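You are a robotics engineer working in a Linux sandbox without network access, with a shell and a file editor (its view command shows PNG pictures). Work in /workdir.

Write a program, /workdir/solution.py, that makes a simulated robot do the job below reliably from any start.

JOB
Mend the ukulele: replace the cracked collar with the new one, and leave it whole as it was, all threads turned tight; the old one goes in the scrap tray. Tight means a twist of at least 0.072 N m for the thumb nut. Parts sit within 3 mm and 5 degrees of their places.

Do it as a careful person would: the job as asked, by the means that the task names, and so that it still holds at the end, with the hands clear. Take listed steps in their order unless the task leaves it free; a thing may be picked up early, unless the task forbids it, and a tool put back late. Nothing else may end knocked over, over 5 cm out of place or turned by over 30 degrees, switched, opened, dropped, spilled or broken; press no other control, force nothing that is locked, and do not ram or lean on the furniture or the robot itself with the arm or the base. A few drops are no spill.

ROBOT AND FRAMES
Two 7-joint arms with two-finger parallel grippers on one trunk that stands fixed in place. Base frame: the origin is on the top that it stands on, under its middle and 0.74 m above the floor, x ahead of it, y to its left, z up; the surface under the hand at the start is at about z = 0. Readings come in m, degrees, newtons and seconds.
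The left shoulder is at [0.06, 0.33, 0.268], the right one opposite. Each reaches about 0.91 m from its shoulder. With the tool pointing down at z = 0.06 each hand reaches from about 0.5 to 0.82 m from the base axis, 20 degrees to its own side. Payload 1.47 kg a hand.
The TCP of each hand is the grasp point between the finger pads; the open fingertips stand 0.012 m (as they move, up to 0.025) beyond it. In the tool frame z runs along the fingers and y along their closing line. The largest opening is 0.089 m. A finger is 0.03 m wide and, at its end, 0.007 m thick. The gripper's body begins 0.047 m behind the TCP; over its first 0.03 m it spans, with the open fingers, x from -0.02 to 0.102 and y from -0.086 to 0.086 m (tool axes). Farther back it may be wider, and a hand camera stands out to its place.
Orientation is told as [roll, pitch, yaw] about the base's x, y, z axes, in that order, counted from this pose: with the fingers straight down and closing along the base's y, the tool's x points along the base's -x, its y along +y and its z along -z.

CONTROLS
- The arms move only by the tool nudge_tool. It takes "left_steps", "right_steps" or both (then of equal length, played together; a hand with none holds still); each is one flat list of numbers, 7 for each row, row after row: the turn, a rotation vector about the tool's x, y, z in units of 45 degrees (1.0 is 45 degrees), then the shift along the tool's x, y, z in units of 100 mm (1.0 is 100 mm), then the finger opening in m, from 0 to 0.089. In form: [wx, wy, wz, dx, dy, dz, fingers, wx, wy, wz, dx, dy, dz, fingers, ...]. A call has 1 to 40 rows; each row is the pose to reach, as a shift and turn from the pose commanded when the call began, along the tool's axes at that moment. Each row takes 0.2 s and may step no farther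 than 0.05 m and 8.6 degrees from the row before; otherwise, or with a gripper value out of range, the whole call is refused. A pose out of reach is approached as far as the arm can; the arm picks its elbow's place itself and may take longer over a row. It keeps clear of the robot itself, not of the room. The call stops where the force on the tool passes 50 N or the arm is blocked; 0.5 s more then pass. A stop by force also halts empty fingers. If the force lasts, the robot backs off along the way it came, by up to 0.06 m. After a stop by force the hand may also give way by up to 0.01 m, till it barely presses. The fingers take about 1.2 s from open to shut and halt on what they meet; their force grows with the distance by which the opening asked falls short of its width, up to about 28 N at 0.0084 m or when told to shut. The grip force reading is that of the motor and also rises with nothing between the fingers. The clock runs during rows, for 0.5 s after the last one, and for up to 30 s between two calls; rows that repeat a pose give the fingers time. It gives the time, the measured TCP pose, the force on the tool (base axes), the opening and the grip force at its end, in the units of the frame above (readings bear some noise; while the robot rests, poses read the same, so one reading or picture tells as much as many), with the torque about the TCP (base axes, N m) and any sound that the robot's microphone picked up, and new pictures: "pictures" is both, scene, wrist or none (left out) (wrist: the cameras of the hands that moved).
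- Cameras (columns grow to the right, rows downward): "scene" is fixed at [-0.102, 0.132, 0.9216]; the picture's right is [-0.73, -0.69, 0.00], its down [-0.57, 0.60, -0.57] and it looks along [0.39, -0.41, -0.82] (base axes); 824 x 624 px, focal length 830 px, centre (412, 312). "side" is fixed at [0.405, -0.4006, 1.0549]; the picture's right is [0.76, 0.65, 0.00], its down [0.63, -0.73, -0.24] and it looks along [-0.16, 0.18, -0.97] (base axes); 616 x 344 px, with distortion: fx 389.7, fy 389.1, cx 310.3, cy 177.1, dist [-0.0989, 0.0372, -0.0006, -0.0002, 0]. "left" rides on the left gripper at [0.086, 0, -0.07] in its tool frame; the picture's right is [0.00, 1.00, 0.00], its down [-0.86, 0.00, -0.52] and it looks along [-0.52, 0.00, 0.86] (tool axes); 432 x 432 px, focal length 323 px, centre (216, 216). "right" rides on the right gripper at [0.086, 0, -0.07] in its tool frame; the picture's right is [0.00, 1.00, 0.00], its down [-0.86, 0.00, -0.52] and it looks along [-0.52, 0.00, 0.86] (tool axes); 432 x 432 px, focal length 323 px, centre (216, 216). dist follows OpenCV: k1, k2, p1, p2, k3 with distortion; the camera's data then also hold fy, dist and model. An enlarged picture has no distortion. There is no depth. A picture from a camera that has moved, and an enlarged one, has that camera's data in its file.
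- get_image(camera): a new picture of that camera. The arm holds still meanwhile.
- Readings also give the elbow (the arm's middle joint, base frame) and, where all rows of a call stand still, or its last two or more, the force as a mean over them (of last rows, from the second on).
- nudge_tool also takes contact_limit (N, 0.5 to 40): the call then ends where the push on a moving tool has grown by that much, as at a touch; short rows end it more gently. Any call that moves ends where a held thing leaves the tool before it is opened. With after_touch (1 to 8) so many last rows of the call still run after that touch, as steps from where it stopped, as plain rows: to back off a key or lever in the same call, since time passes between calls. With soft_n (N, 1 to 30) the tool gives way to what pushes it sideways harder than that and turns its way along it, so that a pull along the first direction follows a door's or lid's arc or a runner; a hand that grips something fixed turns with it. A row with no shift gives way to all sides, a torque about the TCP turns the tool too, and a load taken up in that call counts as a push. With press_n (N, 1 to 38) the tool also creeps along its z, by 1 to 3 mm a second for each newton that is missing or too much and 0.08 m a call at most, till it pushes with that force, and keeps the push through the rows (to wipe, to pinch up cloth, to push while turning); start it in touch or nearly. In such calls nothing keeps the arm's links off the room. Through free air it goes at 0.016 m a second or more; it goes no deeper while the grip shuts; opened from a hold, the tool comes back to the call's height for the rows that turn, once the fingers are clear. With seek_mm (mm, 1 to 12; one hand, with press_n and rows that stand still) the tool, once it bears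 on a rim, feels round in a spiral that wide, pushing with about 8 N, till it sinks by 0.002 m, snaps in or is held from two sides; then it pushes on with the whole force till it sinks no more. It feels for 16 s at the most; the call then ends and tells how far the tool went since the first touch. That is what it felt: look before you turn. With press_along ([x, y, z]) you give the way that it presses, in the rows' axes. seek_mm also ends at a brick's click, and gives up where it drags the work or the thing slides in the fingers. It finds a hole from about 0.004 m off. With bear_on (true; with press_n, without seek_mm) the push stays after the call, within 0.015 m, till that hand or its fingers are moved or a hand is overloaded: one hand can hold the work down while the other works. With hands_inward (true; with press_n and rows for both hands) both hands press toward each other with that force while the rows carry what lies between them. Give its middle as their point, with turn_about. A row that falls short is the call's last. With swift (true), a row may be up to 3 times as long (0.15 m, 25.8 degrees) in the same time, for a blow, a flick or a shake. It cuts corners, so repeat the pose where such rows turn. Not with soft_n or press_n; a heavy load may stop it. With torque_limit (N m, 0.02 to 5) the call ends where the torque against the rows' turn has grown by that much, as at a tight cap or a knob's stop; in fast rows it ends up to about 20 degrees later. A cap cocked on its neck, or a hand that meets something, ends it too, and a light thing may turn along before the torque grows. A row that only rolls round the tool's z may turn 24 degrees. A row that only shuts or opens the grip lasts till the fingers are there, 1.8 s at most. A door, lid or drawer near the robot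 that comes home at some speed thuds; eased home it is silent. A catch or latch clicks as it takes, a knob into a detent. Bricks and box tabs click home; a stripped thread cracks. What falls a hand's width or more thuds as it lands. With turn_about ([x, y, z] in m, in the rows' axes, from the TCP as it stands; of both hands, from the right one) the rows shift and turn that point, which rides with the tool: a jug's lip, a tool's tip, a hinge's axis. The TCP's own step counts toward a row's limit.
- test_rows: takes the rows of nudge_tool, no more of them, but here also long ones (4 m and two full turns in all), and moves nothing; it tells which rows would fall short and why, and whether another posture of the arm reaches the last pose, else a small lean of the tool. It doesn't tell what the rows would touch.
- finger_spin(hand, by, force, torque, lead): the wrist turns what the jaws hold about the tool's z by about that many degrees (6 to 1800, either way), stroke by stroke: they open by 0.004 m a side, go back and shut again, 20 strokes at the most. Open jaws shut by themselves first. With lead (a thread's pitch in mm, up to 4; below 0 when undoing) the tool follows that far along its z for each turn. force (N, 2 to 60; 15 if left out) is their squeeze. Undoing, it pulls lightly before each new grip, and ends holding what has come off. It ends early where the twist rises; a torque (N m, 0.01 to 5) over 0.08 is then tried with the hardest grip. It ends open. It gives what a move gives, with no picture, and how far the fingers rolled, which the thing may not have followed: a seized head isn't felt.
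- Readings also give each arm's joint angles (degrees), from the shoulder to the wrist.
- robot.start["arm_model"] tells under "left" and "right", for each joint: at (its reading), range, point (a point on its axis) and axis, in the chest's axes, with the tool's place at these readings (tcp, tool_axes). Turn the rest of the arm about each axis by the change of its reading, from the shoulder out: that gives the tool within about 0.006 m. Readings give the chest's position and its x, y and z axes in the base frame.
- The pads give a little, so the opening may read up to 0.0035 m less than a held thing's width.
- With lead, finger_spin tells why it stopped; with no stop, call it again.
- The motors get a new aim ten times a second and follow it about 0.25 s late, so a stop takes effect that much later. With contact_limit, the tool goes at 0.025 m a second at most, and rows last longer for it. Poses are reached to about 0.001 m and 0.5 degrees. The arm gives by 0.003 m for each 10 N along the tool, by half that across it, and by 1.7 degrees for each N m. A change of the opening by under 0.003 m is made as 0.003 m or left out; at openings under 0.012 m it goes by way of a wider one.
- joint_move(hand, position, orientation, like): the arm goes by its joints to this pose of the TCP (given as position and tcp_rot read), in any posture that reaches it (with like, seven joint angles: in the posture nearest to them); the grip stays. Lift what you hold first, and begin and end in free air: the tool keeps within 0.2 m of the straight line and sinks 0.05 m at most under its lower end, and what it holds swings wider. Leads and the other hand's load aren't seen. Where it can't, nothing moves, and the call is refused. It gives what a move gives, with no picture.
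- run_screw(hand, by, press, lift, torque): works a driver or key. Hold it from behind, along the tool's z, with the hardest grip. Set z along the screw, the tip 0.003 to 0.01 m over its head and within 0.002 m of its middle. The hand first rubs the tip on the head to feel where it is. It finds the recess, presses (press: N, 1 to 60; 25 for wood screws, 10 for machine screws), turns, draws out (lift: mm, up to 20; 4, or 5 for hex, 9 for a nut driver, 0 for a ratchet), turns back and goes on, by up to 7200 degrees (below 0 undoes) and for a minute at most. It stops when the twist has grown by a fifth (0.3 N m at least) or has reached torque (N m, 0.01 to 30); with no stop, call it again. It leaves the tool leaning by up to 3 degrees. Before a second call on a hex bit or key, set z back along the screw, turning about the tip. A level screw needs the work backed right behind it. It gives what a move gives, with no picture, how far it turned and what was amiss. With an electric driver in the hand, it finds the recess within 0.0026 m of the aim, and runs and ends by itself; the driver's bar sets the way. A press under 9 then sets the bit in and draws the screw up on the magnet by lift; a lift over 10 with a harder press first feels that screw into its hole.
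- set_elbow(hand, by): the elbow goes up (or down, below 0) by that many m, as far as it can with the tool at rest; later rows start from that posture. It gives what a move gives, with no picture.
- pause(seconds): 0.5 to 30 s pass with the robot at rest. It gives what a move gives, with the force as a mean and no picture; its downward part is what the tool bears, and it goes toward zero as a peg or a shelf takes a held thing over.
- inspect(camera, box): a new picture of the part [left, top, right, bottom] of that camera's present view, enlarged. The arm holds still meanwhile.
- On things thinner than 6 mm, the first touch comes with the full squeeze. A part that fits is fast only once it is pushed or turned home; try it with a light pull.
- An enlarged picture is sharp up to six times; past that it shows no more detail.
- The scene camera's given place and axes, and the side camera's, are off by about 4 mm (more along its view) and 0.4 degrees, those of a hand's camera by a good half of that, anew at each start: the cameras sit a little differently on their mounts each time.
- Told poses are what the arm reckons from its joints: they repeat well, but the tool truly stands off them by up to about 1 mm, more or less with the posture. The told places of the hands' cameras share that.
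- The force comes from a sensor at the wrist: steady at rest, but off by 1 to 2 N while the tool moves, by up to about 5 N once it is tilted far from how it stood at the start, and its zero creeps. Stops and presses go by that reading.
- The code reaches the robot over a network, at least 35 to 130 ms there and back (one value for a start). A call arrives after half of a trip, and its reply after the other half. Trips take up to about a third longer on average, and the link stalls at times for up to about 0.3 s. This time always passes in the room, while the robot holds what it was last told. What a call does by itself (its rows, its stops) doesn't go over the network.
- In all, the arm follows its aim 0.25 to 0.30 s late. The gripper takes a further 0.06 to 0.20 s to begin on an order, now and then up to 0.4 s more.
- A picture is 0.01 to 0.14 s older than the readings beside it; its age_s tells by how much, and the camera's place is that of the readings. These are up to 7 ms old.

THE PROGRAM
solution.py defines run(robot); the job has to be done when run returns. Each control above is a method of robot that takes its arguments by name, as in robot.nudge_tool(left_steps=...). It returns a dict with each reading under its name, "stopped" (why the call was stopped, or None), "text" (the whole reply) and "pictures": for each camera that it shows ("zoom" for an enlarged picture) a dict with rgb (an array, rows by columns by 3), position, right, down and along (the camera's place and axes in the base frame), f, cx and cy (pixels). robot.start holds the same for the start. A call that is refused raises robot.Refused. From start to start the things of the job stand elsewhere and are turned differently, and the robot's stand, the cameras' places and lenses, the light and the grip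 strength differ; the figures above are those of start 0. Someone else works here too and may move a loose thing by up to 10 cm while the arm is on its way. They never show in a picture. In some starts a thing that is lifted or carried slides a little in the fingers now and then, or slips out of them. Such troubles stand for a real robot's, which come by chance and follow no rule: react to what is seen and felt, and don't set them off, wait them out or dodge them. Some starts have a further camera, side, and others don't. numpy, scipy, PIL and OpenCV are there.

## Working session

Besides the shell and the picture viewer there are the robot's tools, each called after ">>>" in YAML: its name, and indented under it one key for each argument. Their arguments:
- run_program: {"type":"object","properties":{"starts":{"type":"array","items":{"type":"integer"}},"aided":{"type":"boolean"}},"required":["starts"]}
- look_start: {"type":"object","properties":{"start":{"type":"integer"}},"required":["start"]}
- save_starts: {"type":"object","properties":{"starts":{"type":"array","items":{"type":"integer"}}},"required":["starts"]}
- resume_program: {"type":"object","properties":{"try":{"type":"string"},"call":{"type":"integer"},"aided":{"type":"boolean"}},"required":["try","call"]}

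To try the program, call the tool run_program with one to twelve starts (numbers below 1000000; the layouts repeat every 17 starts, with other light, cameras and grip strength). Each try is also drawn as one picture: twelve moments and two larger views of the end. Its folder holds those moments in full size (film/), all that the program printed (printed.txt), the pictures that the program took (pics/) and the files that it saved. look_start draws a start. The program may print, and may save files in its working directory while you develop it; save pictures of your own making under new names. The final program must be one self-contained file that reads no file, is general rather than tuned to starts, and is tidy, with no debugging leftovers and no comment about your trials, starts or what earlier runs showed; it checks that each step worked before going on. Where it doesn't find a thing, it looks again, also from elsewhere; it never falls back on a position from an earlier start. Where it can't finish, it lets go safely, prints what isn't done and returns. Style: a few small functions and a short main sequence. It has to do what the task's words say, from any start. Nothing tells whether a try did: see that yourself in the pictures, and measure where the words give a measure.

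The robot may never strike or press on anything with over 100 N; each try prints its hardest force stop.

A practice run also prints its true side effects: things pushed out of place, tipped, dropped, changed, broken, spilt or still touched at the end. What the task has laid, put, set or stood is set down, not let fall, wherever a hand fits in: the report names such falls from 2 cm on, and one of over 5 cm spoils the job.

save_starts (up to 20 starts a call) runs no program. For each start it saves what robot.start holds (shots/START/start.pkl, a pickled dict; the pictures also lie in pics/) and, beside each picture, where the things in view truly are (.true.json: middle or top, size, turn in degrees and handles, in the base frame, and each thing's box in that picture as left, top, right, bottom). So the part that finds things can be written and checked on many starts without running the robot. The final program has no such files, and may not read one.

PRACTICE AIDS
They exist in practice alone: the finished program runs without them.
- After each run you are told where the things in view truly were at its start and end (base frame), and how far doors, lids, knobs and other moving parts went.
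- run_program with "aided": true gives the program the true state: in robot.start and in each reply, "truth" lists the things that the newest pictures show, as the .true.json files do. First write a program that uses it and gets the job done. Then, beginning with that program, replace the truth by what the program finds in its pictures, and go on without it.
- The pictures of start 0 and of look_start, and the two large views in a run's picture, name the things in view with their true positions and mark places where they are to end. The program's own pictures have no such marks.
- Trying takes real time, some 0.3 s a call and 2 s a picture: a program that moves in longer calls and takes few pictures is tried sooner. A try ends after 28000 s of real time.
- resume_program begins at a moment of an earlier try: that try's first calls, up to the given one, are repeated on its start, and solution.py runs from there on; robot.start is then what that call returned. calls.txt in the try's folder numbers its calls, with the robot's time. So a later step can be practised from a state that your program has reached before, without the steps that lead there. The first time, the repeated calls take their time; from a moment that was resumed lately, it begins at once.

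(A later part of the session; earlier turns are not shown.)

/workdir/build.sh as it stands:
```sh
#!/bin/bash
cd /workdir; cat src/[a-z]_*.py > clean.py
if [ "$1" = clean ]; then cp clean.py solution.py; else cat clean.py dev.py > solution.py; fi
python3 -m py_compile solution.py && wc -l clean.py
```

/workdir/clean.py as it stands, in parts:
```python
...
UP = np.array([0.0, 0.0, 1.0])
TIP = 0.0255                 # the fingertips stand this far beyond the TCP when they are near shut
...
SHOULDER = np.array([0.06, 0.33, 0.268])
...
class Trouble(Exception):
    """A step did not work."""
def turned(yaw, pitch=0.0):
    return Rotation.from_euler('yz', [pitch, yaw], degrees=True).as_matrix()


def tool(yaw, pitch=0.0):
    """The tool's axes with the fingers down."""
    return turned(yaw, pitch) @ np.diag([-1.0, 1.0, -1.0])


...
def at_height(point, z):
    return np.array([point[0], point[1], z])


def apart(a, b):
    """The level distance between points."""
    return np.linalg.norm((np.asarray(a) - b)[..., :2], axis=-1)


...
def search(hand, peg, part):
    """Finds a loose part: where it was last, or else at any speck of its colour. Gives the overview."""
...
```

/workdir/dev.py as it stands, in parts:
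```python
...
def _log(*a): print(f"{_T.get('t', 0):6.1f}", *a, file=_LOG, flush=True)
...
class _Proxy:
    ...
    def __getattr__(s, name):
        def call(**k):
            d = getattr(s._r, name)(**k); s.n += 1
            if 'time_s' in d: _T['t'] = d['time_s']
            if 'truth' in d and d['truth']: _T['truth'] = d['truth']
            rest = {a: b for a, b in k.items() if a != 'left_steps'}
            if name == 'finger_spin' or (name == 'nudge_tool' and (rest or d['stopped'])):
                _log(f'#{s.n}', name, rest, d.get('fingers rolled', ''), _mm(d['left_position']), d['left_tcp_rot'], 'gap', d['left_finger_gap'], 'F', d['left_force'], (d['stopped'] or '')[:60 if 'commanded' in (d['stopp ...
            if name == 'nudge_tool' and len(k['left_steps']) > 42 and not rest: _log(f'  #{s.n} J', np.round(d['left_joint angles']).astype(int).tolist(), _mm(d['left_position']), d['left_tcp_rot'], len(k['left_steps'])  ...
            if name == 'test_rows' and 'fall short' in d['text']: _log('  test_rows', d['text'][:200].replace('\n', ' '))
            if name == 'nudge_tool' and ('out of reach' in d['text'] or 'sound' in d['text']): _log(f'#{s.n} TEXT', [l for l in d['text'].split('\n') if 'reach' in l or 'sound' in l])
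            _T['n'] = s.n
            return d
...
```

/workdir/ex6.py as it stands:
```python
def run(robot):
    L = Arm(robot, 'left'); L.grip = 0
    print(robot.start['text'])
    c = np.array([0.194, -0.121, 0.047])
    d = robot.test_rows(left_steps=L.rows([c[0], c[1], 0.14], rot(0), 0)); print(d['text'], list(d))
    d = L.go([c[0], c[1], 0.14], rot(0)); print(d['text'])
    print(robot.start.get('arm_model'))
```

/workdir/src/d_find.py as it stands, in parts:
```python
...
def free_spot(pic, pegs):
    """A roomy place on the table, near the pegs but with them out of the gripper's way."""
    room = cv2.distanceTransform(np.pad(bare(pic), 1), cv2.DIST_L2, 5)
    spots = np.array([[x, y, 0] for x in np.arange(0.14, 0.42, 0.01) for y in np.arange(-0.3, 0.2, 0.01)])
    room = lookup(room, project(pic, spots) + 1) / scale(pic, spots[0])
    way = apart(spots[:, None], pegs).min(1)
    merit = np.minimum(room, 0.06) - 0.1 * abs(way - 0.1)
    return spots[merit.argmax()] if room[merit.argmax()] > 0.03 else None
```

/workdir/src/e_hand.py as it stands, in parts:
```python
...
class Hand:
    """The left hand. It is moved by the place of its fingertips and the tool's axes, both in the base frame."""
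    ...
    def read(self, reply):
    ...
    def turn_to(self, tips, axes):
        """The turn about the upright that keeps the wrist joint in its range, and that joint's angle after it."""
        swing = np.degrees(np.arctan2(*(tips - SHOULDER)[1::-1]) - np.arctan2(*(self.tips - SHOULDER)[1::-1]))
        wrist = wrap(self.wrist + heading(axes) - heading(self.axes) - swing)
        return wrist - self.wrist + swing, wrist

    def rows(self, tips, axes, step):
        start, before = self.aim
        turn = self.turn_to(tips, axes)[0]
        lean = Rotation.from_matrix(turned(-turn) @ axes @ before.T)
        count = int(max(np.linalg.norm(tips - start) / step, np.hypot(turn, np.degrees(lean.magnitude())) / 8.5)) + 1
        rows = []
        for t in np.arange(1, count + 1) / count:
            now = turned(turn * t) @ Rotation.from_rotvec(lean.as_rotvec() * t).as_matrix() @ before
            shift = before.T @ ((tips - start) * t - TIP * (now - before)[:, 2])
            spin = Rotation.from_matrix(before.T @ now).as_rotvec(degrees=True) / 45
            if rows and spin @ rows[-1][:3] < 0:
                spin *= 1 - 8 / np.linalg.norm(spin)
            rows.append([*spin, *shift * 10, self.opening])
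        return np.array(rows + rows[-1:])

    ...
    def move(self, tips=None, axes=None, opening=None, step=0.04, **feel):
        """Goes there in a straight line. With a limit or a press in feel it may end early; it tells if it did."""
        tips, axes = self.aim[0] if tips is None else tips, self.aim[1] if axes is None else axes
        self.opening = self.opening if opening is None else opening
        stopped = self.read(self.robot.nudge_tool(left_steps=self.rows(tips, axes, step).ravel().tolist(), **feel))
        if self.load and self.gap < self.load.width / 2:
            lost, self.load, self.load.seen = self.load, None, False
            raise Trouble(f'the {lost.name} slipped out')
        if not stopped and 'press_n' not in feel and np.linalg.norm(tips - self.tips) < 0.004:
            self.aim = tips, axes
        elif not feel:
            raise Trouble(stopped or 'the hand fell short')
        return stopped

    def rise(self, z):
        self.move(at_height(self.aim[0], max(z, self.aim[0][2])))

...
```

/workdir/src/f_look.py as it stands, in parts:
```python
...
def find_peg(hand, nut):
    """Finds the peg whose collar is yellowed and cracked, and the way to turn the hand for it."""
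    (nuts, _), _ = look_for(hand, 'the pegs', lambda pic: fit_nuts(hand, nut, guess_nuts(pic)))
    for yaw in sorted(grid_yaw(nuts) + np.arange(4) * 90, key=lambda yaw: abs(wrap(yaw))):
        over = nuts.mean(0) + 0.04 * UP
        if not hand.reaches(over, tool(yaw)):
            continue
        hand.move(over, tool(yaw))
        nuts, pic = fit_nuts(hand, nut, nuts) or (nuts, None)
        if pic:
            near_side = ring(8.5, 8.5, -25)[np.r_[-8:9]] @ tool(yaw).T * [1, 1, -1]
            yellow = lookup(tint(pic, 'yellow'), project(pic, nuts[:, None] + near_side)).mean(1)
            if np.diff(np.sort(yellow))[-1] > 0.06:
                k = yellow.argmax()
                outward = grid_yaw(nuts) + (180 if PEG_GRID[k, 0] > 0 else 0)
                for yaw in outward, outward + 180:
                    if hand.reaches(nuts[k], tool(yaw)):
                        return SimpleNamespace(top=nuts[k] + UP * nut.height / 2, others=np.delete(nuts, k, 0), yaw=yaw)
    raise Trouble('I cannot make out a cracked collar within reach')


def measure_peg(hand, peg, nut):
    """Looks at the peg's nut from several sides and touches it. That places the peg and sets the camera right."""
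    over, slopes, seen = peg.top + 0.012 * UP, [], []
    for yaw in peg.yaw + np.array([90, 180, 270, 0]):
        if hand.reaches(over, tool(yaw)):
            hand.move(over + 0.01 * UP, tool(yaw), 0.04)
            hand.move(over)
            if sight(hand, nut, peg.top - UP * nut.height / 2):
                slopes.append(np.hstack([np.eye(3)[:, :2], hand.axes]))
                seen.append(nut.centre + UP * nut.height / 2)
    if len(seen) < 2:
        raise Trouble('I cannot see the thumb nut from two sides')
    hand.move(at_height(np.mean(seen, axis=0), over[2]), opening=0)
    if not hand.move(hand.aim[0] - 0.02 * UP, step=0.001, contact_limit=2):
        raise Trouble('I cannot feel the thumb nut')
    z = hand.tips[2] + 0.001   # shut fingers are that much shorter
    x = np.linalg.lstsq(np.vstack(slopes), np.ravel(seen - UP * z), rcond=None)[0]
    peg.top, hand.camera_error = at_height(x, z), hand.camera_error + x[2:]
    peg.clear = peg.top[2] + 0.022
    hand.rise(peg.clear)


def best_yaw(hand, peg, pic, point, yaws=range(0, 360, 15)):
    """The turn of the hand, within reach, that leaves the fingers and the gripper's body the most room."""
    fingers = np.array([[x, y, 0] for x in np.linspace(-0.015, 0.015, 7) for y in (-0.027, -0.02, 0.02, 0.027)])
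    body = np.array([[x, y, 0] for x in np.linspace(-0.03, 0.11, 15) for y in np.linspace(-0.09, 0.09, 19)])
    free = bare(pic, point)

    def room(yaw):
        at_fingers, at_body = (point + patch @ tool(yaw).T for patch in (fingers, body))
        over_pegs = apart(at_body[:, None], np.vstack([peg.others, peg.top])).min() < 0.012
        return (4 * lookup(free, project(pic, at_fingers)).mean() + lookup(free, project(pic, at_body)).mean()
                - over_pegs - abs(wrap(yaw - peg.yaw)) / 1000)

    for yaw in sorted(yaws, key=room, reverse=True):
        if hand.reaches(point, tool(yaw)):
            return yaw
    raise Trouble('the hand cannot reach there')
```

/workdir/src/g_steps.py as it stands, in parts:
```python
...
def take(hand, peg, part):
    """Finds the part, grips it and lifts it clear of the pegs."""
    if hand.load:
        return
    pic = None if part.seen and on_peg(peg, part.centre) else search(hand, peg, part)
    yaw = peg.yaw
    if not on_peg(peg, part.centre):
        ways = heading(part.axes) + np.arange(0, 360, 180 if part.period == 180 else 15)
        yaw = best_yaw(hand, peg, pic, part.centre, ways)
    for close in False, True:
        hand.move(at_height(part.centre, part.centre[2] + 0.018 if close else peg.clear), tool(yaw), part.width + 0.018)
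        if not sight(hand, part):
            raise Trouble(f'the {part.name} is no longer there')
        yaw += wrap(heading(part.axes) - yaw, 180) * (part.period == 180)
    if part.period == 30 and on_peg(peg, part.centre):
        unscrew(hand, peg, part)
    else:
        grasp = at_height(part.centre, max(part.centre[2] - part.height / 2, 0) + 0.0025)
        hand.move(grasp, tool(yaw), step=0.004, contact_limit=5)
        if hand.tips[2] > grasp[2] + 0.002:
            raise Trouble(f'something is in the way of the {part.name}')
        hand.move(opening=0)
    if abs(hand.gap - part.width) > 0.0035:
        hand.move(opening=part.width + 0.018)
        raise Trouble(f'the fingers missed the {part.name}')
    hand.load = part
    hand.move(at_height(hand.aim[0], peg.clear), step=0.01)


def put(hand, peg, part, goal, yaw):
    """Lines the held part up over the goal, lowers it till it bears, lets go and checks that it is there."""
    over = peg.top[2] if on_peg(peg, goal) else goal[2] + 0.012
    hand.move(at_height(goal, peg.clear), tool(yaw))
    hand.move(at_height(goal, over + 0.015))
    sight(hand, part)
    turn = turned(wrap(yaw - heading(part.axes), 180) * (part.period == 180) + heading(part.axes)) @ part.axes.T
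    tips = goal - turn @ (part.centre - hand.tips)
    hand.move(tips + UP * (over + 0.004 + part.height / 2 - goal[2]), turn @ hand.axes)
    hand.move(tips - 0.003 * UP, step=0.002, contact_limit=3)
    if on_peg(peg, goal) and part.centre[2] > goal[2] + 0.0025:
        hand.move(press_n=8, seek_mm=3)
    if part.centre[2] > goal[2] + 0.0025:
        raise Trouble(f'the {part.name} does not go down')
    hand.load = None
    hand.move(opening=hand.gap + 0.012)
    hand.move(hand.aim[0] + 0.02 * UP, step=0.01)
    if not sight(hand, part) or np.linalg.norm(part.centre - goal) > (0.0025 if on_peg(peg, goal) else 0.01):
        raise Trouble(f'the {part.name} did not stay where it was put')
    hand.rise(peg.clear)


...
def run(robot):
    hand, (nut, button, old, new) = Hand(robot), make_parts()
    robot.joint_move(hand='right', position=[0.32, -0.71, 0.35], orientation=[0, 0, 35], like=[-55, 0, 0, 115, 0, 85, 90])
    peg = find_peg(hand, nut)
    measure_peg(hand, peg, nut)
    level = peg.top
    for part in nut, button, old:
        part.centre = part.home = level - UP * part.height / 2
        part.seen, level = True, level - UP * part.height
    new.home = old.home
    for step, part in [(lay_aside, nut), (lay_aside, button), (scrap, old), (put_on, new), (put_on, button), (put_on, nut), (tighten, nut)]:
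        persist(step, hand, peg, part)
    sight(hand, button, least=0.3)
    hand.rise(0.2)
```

```bash
cd /workdir && head -130 runs/018_start17/log.txt | cut -c1-220 | grep -v "\[[12]\] sight"
```

```text
   2.1 #1 find_peg thumb nut
   8.3   #6 J [56, 19, 7, 108, -3, 54, -116] [311.7, -147.6, 139.2] [0.1, 0.1, -0.1] 7
   8.3 #8 measure_peg thumb nut
  13.5   #10 J [70, 23, -5, 105, 3, 52, -26] [293.3, -173.0, 122.5] [0.1, -0.1, 90.2] 12
  14.5   #12 [3] sight thumb nut  True 0.84 [295.4, -171.2, 70.2] yaw -0.9 tilt 0.0 
  18.3   #14 J [83, 24, -20, 105, 10, 53, 59] [293.0, -172.7, 122.2] [0.0, -0.1, -179.8] 12
  19.3   #16 [4] sight thumb nut  True 0.87 [293.7, -169.1, 70.3] yaw -2.3 tilt 0.0 
  23.1   #18 J [98, 27, -37, 105, 20, 54, 142] [293.0, -173.2, 122.1] [0.1, -0.2, -89.9] 12
  24.1   #20 [5] sight thumb nut  True 0.78 [291.5, -170.2, 70.7] yaw 1.1 tilt 0.0 
  32.1   #22 J [59, 23, 7, 105, -3, 52, -112] [292.9, -172.6, 122.5] [0.1, 0.0, 0.1] 33
  33.2   #24 [6] sight thumb nut  True 0.79 [292.7, -172.9, 70.8] yaw 5.7 tilt 0.0 
  37.9 #26 nudge_tool {'contact_limit': 2}  [293.4, -170.8, 102.1] [0.1, 0.0, 0.1] gap 0.0 F [0.0, 0.0, 0.4] stopped in row 13 (left hand): the force on the tool changed
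  38.9    peg [293.3, -170.9, 77.6] yaw 0.1 cam [0.5, -1.9, 2.6]
  38.9 #27 lay_aside thumb nut
  41.1   #28 J [39, 11, 7, 88, 21, 103, -133] [302.5, -49.6, 331.8] [-0.1, 30.9, 0.1] 8
  41.1 #29 best_yaw [220.0, -50.0, 0.0]
  41.1    yaw 330
  41.1 #30 take thumb nut
  43.6   #31 J [58, 22, 8, 106, -4, 52, -112] [292.5, -170.9, 124.7] [0.0, 0.1, 0.3] 8
  43.6   #32 [8] sight thumb nut  True 0.82 [292.8, -170.9, 73.6] yaw -0.6 tilt 0.0 
  45.3   #34 [9] sight thumb nut  True 0.83 [293.1, -170.9, 73.5] yaw 23.6 tilt 0.0 
  45.3   #35 [10] sight thumb nut  True 0.81 [293.2, -171.0, 73.5] yaw 2.1 tilt 0.0 
 100.0 #37 finger_spin {'hand': 'left', 'by': -720, 'lead': -0.7, 'force': 30} -720.0 [293.3, -170.9, 99.6] [0.1, -0.2, -179.9] gap 0.0216 F [0.0, 0.1, -0.3] 
 100.0   #38 [11] sight thumb nut  True 0.86 [293.6, -171.1, 74.5] yaw -0.8 tilt 0.0 
 164.6 #40 finger_spin {'hand': 'left', 'by': -720, 'lead': -0.7, 'force': 30} -720.0 [294.7, -171.1, 100.2] [-0.3, -0.2, -179.8] gap 0.0216 F [-0.3, 0.5, -0.3] 
 164.6   #41 [12] sight thumb nut  True 0.87 [293.7, -171.1, 76.1] yaw -3.1 tilt 0.0 
 229.3 #43 finger_spin {'hand': 'left', 'by': -720, 'lead': -0.7, 'force': 30} -720.0 [294.4, -171.0, 101.7] [0.2, 0.2, -180.0] gap 0.0216 F [-0.1, 0.3, 0.0] 
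 229.3   #44 [13] sight thumb nut  True 0.88 [293.7, -170.8, 77.5] yaw 21.7 tilt 0.0 
 239.6 #46 finger_spin {'hand': 'left', 'by': -720, 'lead': -0.7, 'force': 30} -120.0 [294.7, -171.5, 106.2] [0.0, -0.1, -60.1] gap 0.0137 F [-0.3, 0.3, -0.2] it has come off its thread and is still held
 240.9 #47 put thumb nut [220.0, -50.0, 4.5]
 249.5   #48 J [60, -2, 7, 138, 0, 44, -143] [220.0, -50.1, 124.8] [0.1, -0.2, -30.1] 40
 250.7   #50 [14] sight thumb nut held True 0.82 [218.8, -49.7, 32.6] yaw -0.5 tilt 0.3 [1.2, -0.1, -1.0]
 255.6 #52 nudge_tool {'contact_limit': 3}  [220.7, -50.8, 28.5] [0.1, -0.6, -30.0] gap 0.0137 F [0.2, 0.3, 0.1] stopped in row 13 (left hand): the force on the tool changed
 258.5   #55 [15] sight thumb nut  True 0.88 [219.8, -50.2, 3.3] yaw -0.4 tilt 0.0 
 260.2 #56 lay_aside peg button
 262.3   #57 J [45, 11, 0, 87, 22, 103, -134] [303.2, -49.9, 331.8] [0.0, 30.8, -0.1] 7
 262.3 #58 best_yaw [210.0, -230.0, 0.0]
 262.3    yaw 30
 262.3 #59 take peg button
 264.8   #60 J [64, 22, 2, 106, 0, 52, -114] [292.2, -170.6, 124.7] [-0.1, 0.1, 0.1] 8
 264.8   #61 [17] sight peg button  True 0.86 [293.2, -171.1, 60.7] yaw -0.0 tilt 0.0 
 269.6   #63 [18] sight peg button  True 0.84 [293.1, -171.1, 60.8] yaw -0.2 tilt 0.0 
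 276.0 #64 nudge_tool {'contact_limit': 5}  [293.0, -171.0, 80.4] [-0.1, 0.1, -0.4] gap 0.0304 F [-0.3, 0.2, -0.2] 
 279.4 #66 put peg button [210.0, -230.0, 8.5]
 280.6 #67 TEXT ['left hand out of reach, approached as far as the arm can: row 3 (row 3: the arm would meet the other arm; short by 0.003 m and 1.0 degrees)']
 280.6 TROUBLE in put the hand fell short
 280.6 TROUBLE in lay_aside the hand fell short
 281.7 #68 lay_aside peg button
 282.5   #69 J [73, 25, 0, 101, 0, 54, -86] [233.4, -213.8, 125.5] [-0.1, -0.1, 21.5] 8
 282.5 #69 TEXT ['left hand out of reach, approached as far as the arm can: row 1 (row 1: the arm would meet the other arm; short by 0.04 m and 5.0 degrees)']
 282.5 TROUBLE in lay_aside the hand fell short
 283.5 #70 lay_aside peg button
 284.3   #71 J [73, 25, 0, 101, 0, 54, -86] [233.4, -213.7, 125.6] [-0.1, -0.1, 21.5] 8
 284.3 #71 TEXT ['left hand out of reach, approached as far as the arm can: row 1 (row 1: the arm would meet the other arm; short by 0.04 m and 5.0 degrees)']
 284.3 TROUBLE in lay_aside the hand fell short
 285.4 #72 lay_aside peg button
 286.2   #73 J [73, 25, 0, 101, 0, 54, -86] [233.4, -213.8, 125.6] [-0.1, -0.1, 21.5] 8
 286.2 #73 TEXT ['left hand out of reach, approached as far as the arm can: row 1 (row 1: the arm would meet the other arm; short by 0.04 m and 5.0 degrees)']
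 286.2 TROUBLE in lay_aside the hand fell short
 287.2 #74 lay_aside peg button
 288.0   #75 J [73, 25, 0, 101, 0, 54, -86] [233.4, -213.8, 125.6] [-0.1, -0.1, 21.5] 8
 288.0 #75 TEXT ['left hand out of reach, approached as far as the arm can: row 1 (row 1: the arm would meet the other arm; short by 0.04 m and 5.0 degrees)']
 288.0 TROUBLE in lay_aside the hand fell short
 288.0 Traceback (most recent call last):
  File "solution.py", line 638, in run
    try: _run0(_Proxy(robot))
         ~~~~~^^^^^^^^^^^^^^^
  File "solution.py", line 583, in run
    persist(step, hand, peg, part)
    ~~~~~~~^^^^^^^^^^^^^^^^^^^^^^^
  File "solution.py", line 564, in persist
    return step(hand, peg, part)
  File "solution.py", line 628, in g
    try: out = f(*a, **k)
               ~^^^^^^^^^
  File "solution.py", line 527, in lay_aside
    spot, pic = look_for(hand, 'room on the table', lambda pic: free_spot(pic, np.vstack([peg.others, peg.top])))
                ~~~~~~~~^^^^^^^^^^^^^^^^^^^^^^^^^^^^^^^^^^^^^^^^^^^^^^^^^^^^^^^^^^^^^^^^^^^^^^^^^^^^^^^^^^^^^^^^^
  File "solution.py", line 341, in look_for
    for pic in overviews(hand):
               ~~~~~~~~~^^^^^^
  File "solution.py", line 335, in overviews
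    hand.move(at_height(view, 0.31), tool(0, 31), None if hand.load else OPEN)
    ~~~~~~~~~^^^^^^^^^^^^^^^^^^^^^^^^^^^^^^^^^^^^^^^^^^^^^^^^^^^^^^^^^^^^^^^^^
  File "solution.py", line 308, in move
    raise Trouble(stopped or 'the hand fell short')
<run_path>.Trouble: the hand fell short

 288.0 END
```

View /workdir/runs/018_start17/film.png

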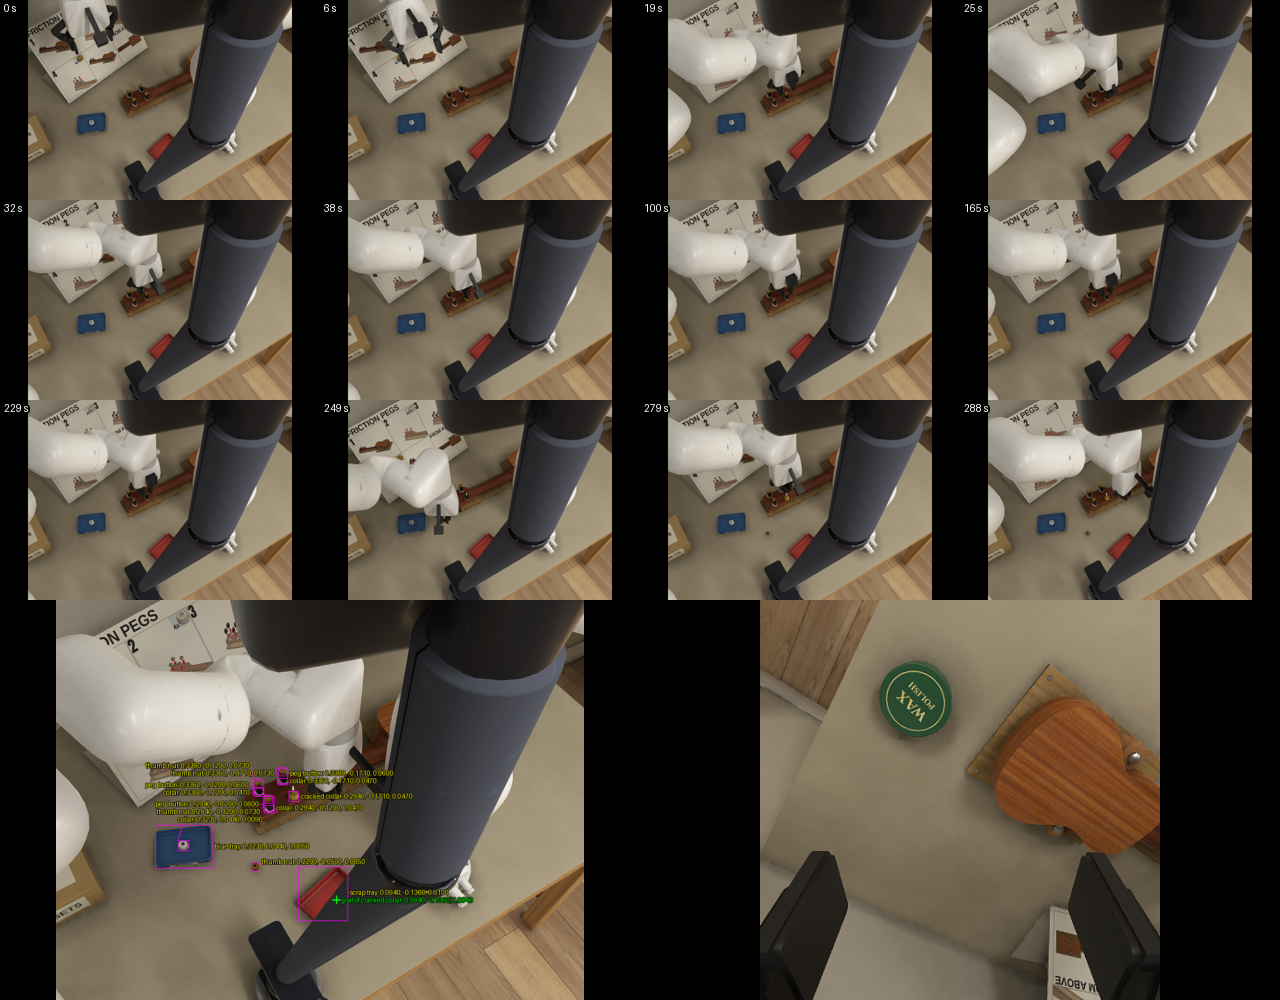

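```bash
cd /workdir && python3 - <<'E'
s=open('src/e_hand.py').read()
a=s.index("    def rows(self"); b=s.index("    def rise(")
s=s[:a]+'''    def path(self, tips, axes, step=0.04):
        """The poses along the straight way there."""
        start, before = self.aim
        turn = self.turn_to(tips, axes)[0]
        lean = Rotation.from_matrix(turned(-turn) @ axes @ before.T).as_rotvec(degrees=True)
        count = int(max(np.linalg.norm(tips - start) / step, np.linalg.norm([turn, *lean]) / 8.5)) + 1
        return [(start + (tips - start) * t, turned(turn * t) @ Rotation.from_rotvec(lean * t, degrees=True).as_matrix() @ before)
                for t in np.append(np.arange(1, count + 1) / count, 1)]

    def rows(self, poses):
        (start, before), rows = self.aim, []
        for tips, axes in poses:
            turn = Rotation.from_matrix(before.T @ axes).as_rotvec(degrees=True) / 45
            if rows and turn @ rows[-1][:3] < -1:   # past half a turn
                turn *= 1 - 8 / np.linalg.norm(turn)
            rows.append([*turn, *before.T @ (tips - start - TIP * (axes - before)[:, 2]) * 10, self.opening])
        return np.ravel(rows).tolist()

    def reaches(self, tips, axes, z):
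        """Whether the hand can get over that place at the height z, and from there down to it."""
        poses = self.path(at_height(tips, z), axes)[::-2][::-1] + [(tips, axes)]
        return (abs(self.turn_to(tips, axes)[1]) < 160
                and 'fall short' not in self.robot.test_rows(left_steps=self.rows(poses))['text'])

    def move(self, tips=None, axes=None, opening=None, step=0.04, **feel):
        """Goes there in a straight line. With a limit or a press in feel it may end early; it tells if it did."""
        tips, axes = self.aim[0] if tips is None else tips, self.aim[1] if axes is None else axes
        self.opening = self.opening if opening is None else opening
        while len(poses := self.path(tips, axes, step)) > 40:
            self.move(*poses[25], step=step)
        stopped = self.read(self.robot.nudge_tool(left_steps=self.rows(poses), **feel))
        if self.load and self.gap < self.load.width / 2:
            lost, self.load, self.load.seen = self.load, None, False
            raise Trouble(f'the {lost.name} slipped out')
        if not stopped and 'press_n' not in feel and np.linalg.norm(tips - self.tips) < 0.004:
            self.aim = tips, axes
        elif not feel:
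            raise Trouble(stopped or 'the hand fell short')
        return stopped

'''+s[b:]
s=s.replace("lost, self.load, self.load.seen = self.load, None, False","lost, self.load = self.load, None\n            lost.seen = False")
open('src/e_hand.py','w').write(s)
E
./build.sh; cat clean.py - > solution.py <<'E'
import re
def run(robot):
    hand = Hand(robot)
    for j1, pos in ((-55, [0.32, -0.71, 0.35]), (-90, [0.06, -0.78, 0.35]), (-20, [0.50, -0.49, 0.33])):
        try: d = robot.joint_move(hand='right', position=pos, orientation=[0, 0, 90 + j1], like=[j1, 0, 0, 115, 0, 85, 90])
        except robot.Refused as e: print(j1, e); continue
        print('park', d['right_joint angles'], d['right_elbow'])
        hand.move(np.array([0.27, -0.1, 0.15]), tool(0), 0.03)
        for base, phis in (((0.06, -0.33), (35, 65)), ((0, 0), (-45, 0))):
          if base == (0, 0) and j1 != -55: continue
          for phi in phis:
            for dy in (0, 45, 90, 180, -45):
                out = []
                for z in (0.003, 0.05, 0.1, 0.15):
                    u = np.array([np.cos(np.radians(phi)), np.sin(np.radians(phi)), 0]); ax = tool(phi + dy)
                    rs = np.arange(0.27, 0.1, -0.01)
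                    pre = hand.path(at_height(base, z) + u * 0.28, ax)[::-3][::-1]
                    t = robot.test_rows(left_steps=hand.rows(pre + [(at_height(base, z) + u * r, ax) for r in rs]))['text']
                    m = re.search(r'\(row (\d+): ([^;]*)', t)
                    k = int(m[1]) - 1 - len(pre) if m else None
                    out.append('-' if m is None else f"{rs[k]:.2f}{m[2][-4:]}" if k >= 0 else 'pre' + m[2][-4:])
                print(base[0], phi, dy, *out)
E
```

```text
592 clean.py
```

>>> run_program:
  starts: [17]
  aided: true

```text
start 17: the program ran to its end; ended at 27 s after 166 calls; force stops 0; side effects: none; picture: runs/019_start17/film.png
truly, at the start (base frame, m): collar middle [0.323, 0.044, 0.009], turned -112.0 degrees; peg button middle [0.294, -0.171, 0.06], turned -90.0 degrees; collar middle [0.336, -0.171, 0.047], turned -90.0 degrees; peg button middle [0.336, -0.171, 0.06], turned -90.0 degrees; collar middle [0.294, -0.12, 0.047], turned -90.0 degrees; peg button middle [0.294, -0.12, 0.06], turned -90.0 degrees; collar middle [0.336, -0.12, 0.047], turned -90.0 degrees; peg button middle [0.336, -0.12, 0.06], turned -90.0 degrees; thumb nut middle [0.294, -0.171, 0.073], turned -90.0 degrees; thumb nut middle [0.336, -0.171, 0.073], turned -90.0 degrees; thumb nut middle [0.294, -0.12, 0.073], turned -90.0 degrees; thumb nut middle [0.336, -0.12, 0.073], turned -90.0 degrees; cracked collar middle [0.294, -0.171, 0.047], turned -90.0 degrees; koa scrap top [0.094, -0.136, 0.004], turned -75.0 degrees; blue tray middle [0.323, 0.044, 0.005], turned -112.0 degrees; leaflet middle [0.593, -0.091, 0.133], turned -75.0 degrees
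truly, at the end (base frame, m): collar middle [0.323, 0.044, 0.009], turned -112.0 degrees; peg button middle [0.294, -0.171, 0.06], turned -90.0 degrees; collar middle [0.336, -0.171, 0.047], turned -90.0 degrees; peg button middle [0.336, -0.171, 0.06], turned -90.0 degrees; collar middle [0.294, -0.12, 0.047], turned -90.0 degrees; peg button middle [0.294, -0.12, 0.06], turned -90.0 degrees; collar middle [0.336, -0.12, 0.047], turned -90.0 degrees; peg button middle [0.336, -0.12, 0.06], turned -90.0 degrees; thumb nut middle [0.294, -0.171, 0.073], turned -90.0 degrees; thumb nut middle [0.336, -0.171, 0.073], turned -90.0 degrees; thumb nut middle [0.294, -0.12, 0.073], turned -90.0 degrees; thumb nut middle [0.336, -0.12, 0.073], turned -90.0 degrees; cracked collar middle [0.294, -0.171, 0.047], turned -90.0 degrees; koa scrap top [0.094, -0.136, 0.004], turned -75.0 degrees; blue tray middle [0.323, 0.044, 0.005], turned -112.0 degrees; scrap tray middle [0.094, -0.136, 0.01], turned -75.0 degrees
park [-57.1, -3.3, 1.3, 100.6, 0.3, 82.8, 88.9] [0.0801, -0.3589, 0.5641]
0.06 35 0 0.17 arm 0.17 arm 0.20 arm 0.24 arm
0.06 35 45 0.17 arm 0.17 arm 0.18 arm 0.18 arm
0.06 35 90 0.17 arm 0.18 arm 0.19 arm 0.19 arm
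0.06 35 180 0.17 arm 0.17 arm 0.18 arm 0.19 arm
0.06 35 -45 0.17 arm 0.17 arm 0.17 arm 0.18 arm
0.06 65 0 0.16body 0.16body 0.18 arm 0.22 arm
0.06 65 45 0.15 arm 0.15 arm 0.17 arm 0.20 arm
0.06 65 90 0.15 arm 0.16 arm 0.16 arm 0.17 arm
0.06 65 180 0.15 arm 0.15 arm 0.17 arm 0.17 arm
0.06 65 -45 0.15 arm 0.15 arm 0.16 arm 0.17 arm
0 -45 0 0.12body 0.11body - -
0 -45 45 - - - -
0 -45 90 - - pre arm pre arm
0 -45 180 - - 0.27 arm -
0 -45 -45 - - - -
0 0 0 0.12body - - -
0 0 45 - - - -
0 0 90 - - - -
0 0 180 - - - -
0 0 -45 - - - -
park [-94.9, -5.4, 4.7, 102.8, 0.5, 82.6, 89.7] [0.0619, -0.355, 0.5651]
0.06 35 0 0.17body 0.17body 0.16 arm 0.20 arm
0.06 35 45 0.13 arm 0.15 arm 0.17 arm 0.20 arm
0.06 35 90 0.14body 0.15 arm 0.15 arm 0.16 arm
0.06 35 180 0.13 arm 0.15 arm 0.15 arm 0.15 arm
0.06 35 -45 0.13 arm 0.15 arm 0.15 arm 0.15 arm
0.06 65 0 0.16body 0.16body 0.17 arm 0.17 arm
0.06 65 45 0.11body 0.12 arm 0.12 arm 0.16 arm
0.06 65 90 0.13body 0.12 arm 0.12 arm 0.13 arm
0.06 65 180 0.11body 0.12 arm 0.12 arm 0.12 arm
0.06 65 -45 0.12body 0.12 arm 0.12 arm 0.12 arm
park [-36.9, -2.4, 16.3, 102.8, 0.8, 79.4, 89.2] [0.0989, -0.3409, 0.563]
0.06 35 0 0.17body 0.17 arm 0.19 arm 0.23 arm
0.06 35 45 0.16 arm 0.16 arm 0.17 arm 0.18 arm
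0.06 35 90 0.16 arm 0.17 arm 0.18 arm 0.18 arm
0.06 35 180 0.16 arm 0.17 arm 0.18 arm 0.18 arm
0.06 35 -45 0.16 arm 0.16 arm 0.17 arm 0.19 arm
0.06 65 0 0.17 arm 0.17 arm 0.20 arm 0.24 arm
0.06 65 45 0.17 arm 0.17 arm 0.17 arm 0.19 arm
0.06 65 90 0.17 arm 0.18 arm 0.18 arm 0.18 arm
0.06 65 180 0.17 arm 0.17 arm 0.18 arm 0.19 arm
0.06 65 -45 0.17 arm 0.17 arm 0.18 arm 0.18 arm
```

```bash
cd /workdir && python3 - <<'E'
import pickle
d=pickle.load(open('shots/0/start.pkl','rb'))
for s in ('left','right'): print([j['range'] for j in d['arm_model'][s]['joints']] if 'joints' in d['arm_model'][s] else d['arm_model'][s])
s=open('solution.py').read()
s=s.replace("for j1, pos in ((-55, [0.32, -0.71, 0.35]), (-90, [0.06, -0.78, 0.35]), (-20, [0.50, -0.49, 0.33])):","for j1, pos in ((-150, [0.32, -0.71, 0.35]), (-125, [0.32, -0.71, 0.35])):")
s=s.replace("orientation=[0, 0, 90 + j1], like=[j1, 0, 0, 115, 0, 85, 90]","orientation=[0, 0, 35], like=[j1, 0, -55 - j1, 100, 0, 83, 90]")
s=s.replace("(35, 65)","(15, 35, 65)").replace("(0, 45, 90, 180, -45)","(0, 45, 180, -45)")
open('solution.py','w').write(s)
E
```

```text
{'at': [46.79, 7.69, 4.84, 93.81, -0.65, 78.51, -128.25], 'range': [[-175.0, 175.0], [-116.0, 118.0], [-175.0, 175.0], [-3.0, 181.0], [-175.0, 175.0], [-95.0, 178.0], [-175.0, 175.0]], 'point': [[0.06, 0.33, 0.0], [0.06, 0.33, 0.0], [0.0868, 0.3014, 0.2904], [0.1191, 0.2606, 0.2834], [0.3373, -0.0144, 0.2913], [0.3373, -0.0144, 0.2913], [0.3844, -0.0741, 0.1943]], 'axis': [[0.0, 0.0, -1.0], [0.7288, 0.6847, 0.0], [-0.0916, 0.0975, -0.991], [0.7835, 0.6213, -0.0113], [-0.6072, 0.7693, 0.1988], [0.7849, 0.6196, -0.0002], [-0.0001, 0.0004, 1.0]], 'slides': [False, False, False, False, False, False, False], 'tcp': [0.3844, -0.0742, 0.0445], 'tool_axes': [[-1.0, -0.0006,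 -0.0001], [-0.0006, 1.0, -0.0004], [0.0001, -0.0004, -1.0]]}
{'at': [-68.68, -23.06, 37.42, 127.18, 14.56, 72.04, 141.98], 'range': [[-175.0, 175.0], [-116.0, 118.0], [-175.0, 175.0], [-3.0, 181.0], [-175.0, 175.0], [-95.0, 178.0], [-175.0, 175.0]], 'point': [[0.06, -0.33, 0.0], [0.06, -0.33, 0.0], [0.0183, -0.2231, 0.2696], [0.0619, -0.2472, 0.286], [0.3486, -0.4472, 0.2518], [0.3486, -0.4472, 0.2518], [0.4085, -0.494, 0.1548]], 'axis': [[0.0, 0.0, 1.0], [0.9316, 0.3636, 0.0], [-0.1424, 0.3648, 0.9201], [0.5365, 0.8097, -0.238], [0.7488, -0.5868, -0.3083], [0.6171, 0.7869, 0.0012], [0.0008, 0.0008, -1.0]], 'slides': [False, False, False, False, False, False, False], 'tcp': [0.4086, -0.4939, 0.005], 'tool_axes': [[-1.0, 0.0014, -0.0008], [0.0014, 1.0, 0.0008], [0.0008, 0.0008, -1.0]]}
```

>>> run_program:
  starts: [17]
  aided: true

```text
start 17: the program ran to its end; ended at 17 s after 100 calls; force stops 0; side effects: none; picture: runs/020_start17/film.png
truly, at the start (base frame, m): collar middle [0.323, 0.044, 0.009], turned -112.0 degrees; peg button middle [0.294, -0.171, 0.06], turned -90.0 degrees; collar middle [0.336, -0.171, 0.047], turned -90.0 degrees; peg button middle [0.336, -0.171, 0.06], turned -90.0 degrees; collar middle [0.294, -0.12, 0.047], turned -90.0 degrees; peg button middle [0.294, -0.12, 0.06], turned -90.0 degrees; collar middle [0.336, -0.12, 0.047], turned -90.0 degrees; peg button middle [0.336, -0.12, 0.06], turned -90.0 degrees; thumb nut middle [0.294, -0.171, 0.073], turned -90.0 degrees; thumb nut middle [0.336, -0.171, 0.073], turned -90.0 degrees; thumb nut middle [0.294, -0.12, 0.073], turned -90.0 degrees; thumb nut middle [0.336, -0.12, 0.073], turned -90.0 degrees; cracked collar middle [0.294,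 -0.171, 0.047], turned -90.0 degrees; koa scrap top [0.094, -0.136, 0.004], turned -75.0 degrees; blue tray middle [0.323, 0.044, 0.005], turned -112.0 degrees; leaflet middle [0.593, -0.091, 0.133], turned -75.0 degrees
truly, at the end (base frame, m): collar middle [0.323, 0.044, 0.009], turned -112.0 degrees; peg button middle [0.294, -0.171, 0.06], turned -90.0 degrees; collar middle [0.336, -0.171, 0.047], turned -90.0 degrees; peg button middle [0.336, -0.171, 0.06], turned -90.0 degrees; collar middle [0.294, -0.12, 0.047], turned -90.0 degrees; peg button middle [0.294, -0.12, 0.06], turned -90.0 degrees; collar middle [0.336, -0.12, 0.047], turned -90.0 degrees; peg button middle [0.336, -0.12, 0.06], turned -90.0 degrees; thumb nut middle [0.294, -0.171, 0.073], turned -90.0 degrees; thumb nut middle [0.336, -0.171, 0.073], turned -90.0 degrees; thumb nut middle [0.294, -0.12, 0.073], turned -90.0 degrees; thumb nut middle [0.336, -0.12, 0.073], turned -90.0 degrees; cracked collar middle [0.294, -0.171, 0.047], turned -90.0 degrees; koa scrap top [0.094, -0.136, 0.004], turned -75.0 degrees; blue tray middle [0.323, 0.044, 0.005], turned -112.0 degrees; scrap tray middle [0.094, -0.136, 0.01], turned -75.0 degrees
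park [-140.0, 31.4, 106.2, 98.8, -29.8, 90.8, 113.1] [-0.0149, -0.4589, 0.5261]
0.06 15 0 0.17body 0.17body 0.17 arm 0.18 arm
0.06 15 45 0.12body 0.11 arm 0.12 arm 0.17 arm
0.06 15 180 0.12body 0.12body 0.12 arm 0.12 arm
0.06 15 -45 0.13body 0.11 arm 0.11 arm 0.12 arm
0.06 35 0 0.17body 0.17body 0.17 arm 0.17 arm
0.06 35 45 0.12body 0.11body 0.11 arm 0.14 arm
0.06 35 180 0.12body 0.12body 0.12 arm 0.12 arm
0.06 35 -45 0.12body 0.11body 0.11 arm 0.12 arm
0.06 65 0 0.16body 0.16body 0.17 arm 0.18 arm
0.06 65 45 0.11 arm 0.11 arm 0.11 arm 0.12 arm
0.06 65 180 0.11 arm 0.12 arm 0.12 arm 0.13 arm
0.06 65 -45 0.12body 0.11 arm 0.11 arm 0.12 arm
park [-123.0, -8.5, 62.4, 100.9, 7.5, 82.8, 83.1] [0.11, -0.3391, 0.5609]
0.06 15 0 0.17body 0.17body 0.17 arm 0.19 arm
0.06 15 45 0.12body 0.14 arm 0.15 arm 0.19 arm
0.06 15 180 0.12 arm 0.14 arm 0.15 arm 0.15 arm
0.06 15 -45 0.13body 0.14 arm 0.15 arm 0.15 arm
0.06 35 0 0.17body 0.17body 0.17 arm 0.17 arm
0.06 35 45 0.12body 0.12 arm 0.13 arm 0.16 arm
0.06 35 180 0.12body 0.12 arm 0.13 arm 0.13 arm
0.06 35 -45 0.12body 0.12 arm 0.13 arm 0.13 arm
0.06 65 0 0.16body 0.16body 0.17 arm 0.17 arm
0.06 65 45 0.11body 0.11body 0.11 arm 0.13 arm
0.06 65 180 0.11body 0.12 arm 0.12 arm 0.12 arm
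0.06 65 -45 0.12body 0.11body 0.11 arm 0.12 arm
```

```bash
cd /workdir && python3 - <<'E'
s=open('src/e_hand.py').read()
a=s.index("    def path(self"); b=s.index("    def rise(")
s=s[:a]+'''    def path(self, start, end, step=0.04):
        """The poses along the straight way between two poses."""
        turn = self.turn_to(*end)[0] - self.turn_to(*start)[0]
        lean = Rotation.from_matrix(turned(-turn) @ end[1] @ start[1].T).as_rotvec(degrees=True)
        count = int(max(np.linalg.norm(end[0] - start[0]) / step, np.linalg.norm([turn, *lean]) / 8.5)) + 1
        return [(start[0] + (end[0] - start[0]) * t,
                 turned(turn * t) @ Rotation.from_rotvec(lean * t, degrees=True).as_matrix() @ start[1])
                for t in np.append(np.arange(1, count + 1) / count, 1)]

    def rows(self, poses):
        (start, before), rows = self.aim, []
        for tips, axes in poses:
            turn = Rotation.from_matrix(before.T @ axes).as_rotvec(degrees=True) / 45
            if rows and turn @ rows[-1][:3] < -1:   # past half a turn
                turn *= 1 - 8 / np.linalg.norm(turn)
            rows.append([*turn, *before.T @ (tips - start - TIP * (axes - before)[:, 2]) * 10, self.opening])
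        return np.ravel(rows).tolist()

    def way_to(self, tips, axes, *then):
        """A way there, and on through further poses, that the arm can take: direct, or turning at one end only."""
        for via in [], [(tips, self.aim[1])], [(self.aim[0], axes)]:
            way = [*via, (tips, axes), *then]
            poses = [pose for leg in zip([self.aim] + way, way) for pose in self.path(*leg)[::-3][::-1]]
            if 'fall short' not in self.robot.test_rows(left_steps=self.rows(poses))['text']:
                return way

    def reaches(self, tips, axes, z):
        """Whether the hand can get over that place at the height z, and from there down to it."""
        return abs(self.turn_to(tips, axes)[1]) < 160 and self.way_to(at_height(tips, z), axes, (tips, axes))

    def travel(self, tips, axes, opening=None):
        way = self.way_to(tips, axes)
        if not way:
            raise Trouble('the hand cannot get there')
        for pose in way:
            self.move(*pose, opening)

    def move(self, tips=None, axes=None, opening=None, step=0.04, **feel):
        """Goes there in a straight line. With a limit or a press in feel it may end early; it tells if it did."""
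        tips, axes = self.aim[0] if tips is None else tips, self.aim[1] if axes is None else axes
        self.opening = self.opening if opening is None else opening
        while len(poses := self.path(self.aim, (tips, axes), step)) > 40:
            self.move(*poses[25], step=step)
        stopped = self.read(self.robot.nudge_tool(left_steps=self.rows(poses), **feel))
        if self.load and self.gap < self.load.width / 2:
            lost, self.load = self.load, None
            lost.seen = False
            raise Trouble(f'the {lost.name} slipped out')
        if not feel and (stopped or np.linalg.norm(tips - self.tips) > 0.004):
            raise Trouble(stopped or 'the hand fell short')
        if 'press_n' not in feel:
            self.aim = at_height(tips, self.tips[2]) if stopped else tips, axes
        return stopped

'''+s[b:]
open('src/e_hand.py','w').write(s)
s=open('src/f_look.py').read()
s=s.replace("hand.move(at_height(view, 0.31)","hand.travel(at_height(view, 0.31)")
s=s.replace("""hand.reaches(over, tool(yaw)):
            continue
        hand.move(over, tool(yaw))""","""hand.reaches(over, tool(yaw), over[2]):
            continue
        hand.travel(over, tool(yaw))""")
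s=s.replace("hand.reaches(nuts[k], tool(yaw))","hand.reaches(nuts[k], tool(yaw), over[2])")
s=s.replace("""        if hand.reaches(over, tool(yaw)):
            hand.move(over + 0.01 * UP, tool(yaw), 0.04)
            hand.move(over)
""","""        if hand.reaches(over, tool(yaw), over[2]):
            hand.travel(over, tool(yaw), 0.04)
""").replace("peg.top + 0.012 * UP, [], []","peg.top + 0.016 * UP, [], []").replace("hand.aim[0] - 0.02 * UP, step=0.001","hand.aim[0] - 0.025 * UP, step=0.001")
s=s.replace("hand.reaches(point, tool(yaw))","hand.reaches(point, tool(yaw), peg.clear)")
s=s.replace("np.vstack([peg.others, peg.top])","np.vstack([peg.top, peg.others])")
open('src/f_look.py','w').write(s)
s=open('src/g_steps.py').read()
s=s.replace("np.vstack([peg.others, peg.top])","np.vstack([peg.top, peg.others])")
s=s.replace("""    for close in False, True:
        hand.move(at_height(part.centre, part.centre[2] + 0.018 if close else peg.clear), tool(yaw), part.width + 0.018)
""","""    hand.travel(at_height(part.centre, peg.clear), tool(yaw), part.width + 0.018)
    for close in False, True:
        if close:
            hand.move(part.centre + 0.018 * UP, tool(yaw))
""")
s=s.replace("hand.move(at_height(goal, peg.clear), tool(yaw))","hand.travel(at_height(goal, peg.clear), tool(yaw))")
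s=s.replace("like=[-55, 0, 0, 115, 0, 85, 90]","like=[-140, 31, 106, 99, -30, 91, 113]")
open('src/g_steps.py','w').write(s)
s=open('src/d_find.py').read()
s=s.replace("""    way = apart(spots[:, None], pegs).min(1)
    merit = np.minimum(room, 0.06) - 0.1 * abs(way - 0.1)
""","""    room *= apart(spots, SHOULDER * [1, -1, 1]) > 0.2
    way = apart(spots[:, None], pegs)
    merit = np.minimum(room, 0.055) + 0.3 * np.minimum(way.min(1), 0.095) - 0.1 * way[:, 0]
""")
open('src/d_find.py','w').write(s)
s=open('dev.py').read()
s=s.replace("if name == 'nudge_tool' and len(k['left_steps']) > 42 and not rest","if name == 'joint_move': _log('parked', d.get('right_joint angles'), d['stopped'])\n            if name == 'nudge_tool' and len(k['left_steps']) > 42 and not rest")
open('dev.py','w').write(s)
E
./build.sh
```

```text
607 clean.py
```

>>> run_program:
  starts: [17]
  aided: true

```text
start 17: the program ran to its end; ended at 584 s after 195 calls; force stops 0; side effects: none; picture: runs/021_start17/film.png
truly, at the start (base frame, m): collar middle [0.323, 0.044, 0.009], turned -112.0 degrees; peg button middle [0.294, -0.171, 0.06], turned -90.0 degrees; collar middle [0.336, -0.171, 0.047], turned -90.0 degrees; peg button middle [0.336, -0.171, 0.06], turned -90.0 degrees; collar middle [0.294, -0.12, 0.047], turned -90.0 degrees; peg button middle [0.294, -0.12, 0.06], turned -90.0 degrees; collar middle [0.336, -0.12, 0.047], turned -90.0 degrees; peg button middle [0.336, -0.12, 0.06], turned -90.0 degrees; thumb nut middle [0.294, -0.171, 0.073], turned -90.0 degrees; thumb nut middle [0.336, -0.171, 0.073], turned -90.0 degrees; thumb nut middle [0.294, -0.12, 0.073], turned -90.0 degrees; thumb nut middle [0.336, -0.12, 0.073], turned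 -90.0 degrees; cracked collar middle [0.294, -0.171, 0.047], turned -90.0 degrees; koa scrap top [0.094, -0.136, 0.004], turned -75.0 degrees; blue tray middle [0.323, 0.044, 0.005], turned -112.0 degrees; leaflet middle [0.593, -0.091, 0.133], turned -75.0 degrees
truly, at the end (base frame, m): collar middle [0.294, -0.171, 0.047], turned -112.0 degrees; peg button middle [0.294, -0.171, 0.06], turned -90.0 degrees; collar middle [0.336, -0.171, 0.047], turned -90.0 degrees; peg button middle [0.336, -0.171, 0.06], turned -90.0 degrees; collar middle [0.294, -0.12, 0.047], turned -90.0 degrees; peg button middle [0.294, -0.12, 0.06], turned -90.0 degrees; collar middle [0.336, -0.12, 0.047], turned -90.0 degrees; peg button middle [0.336, -0.12, 0.06], turned -90.0 degrees; thumb nut middle [0.294, -0.171, 0.073], turned 78.0 degrees; thumb nut middle [0.336, -0.171, 0.073], turned -90.0 degrees; thumb nut middle [0.294, -0.12, 0.073], turned -90.0 degrees; thumb nut middle [0.336, -0.12, 0.073], turned -90.0 degrees; cracked collar middle [0.094, -0.136, 0.009], turned -74.0 degrees; koa scrap top [0.094, -0.136, 0.004], turned -75.0 degrees; scrap tray middle [0.094, -0.136, 0.01], turned -75.0 degrees; blue tray middle [0.323, 0.044, 0.005], turned -112.0 degrees
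```

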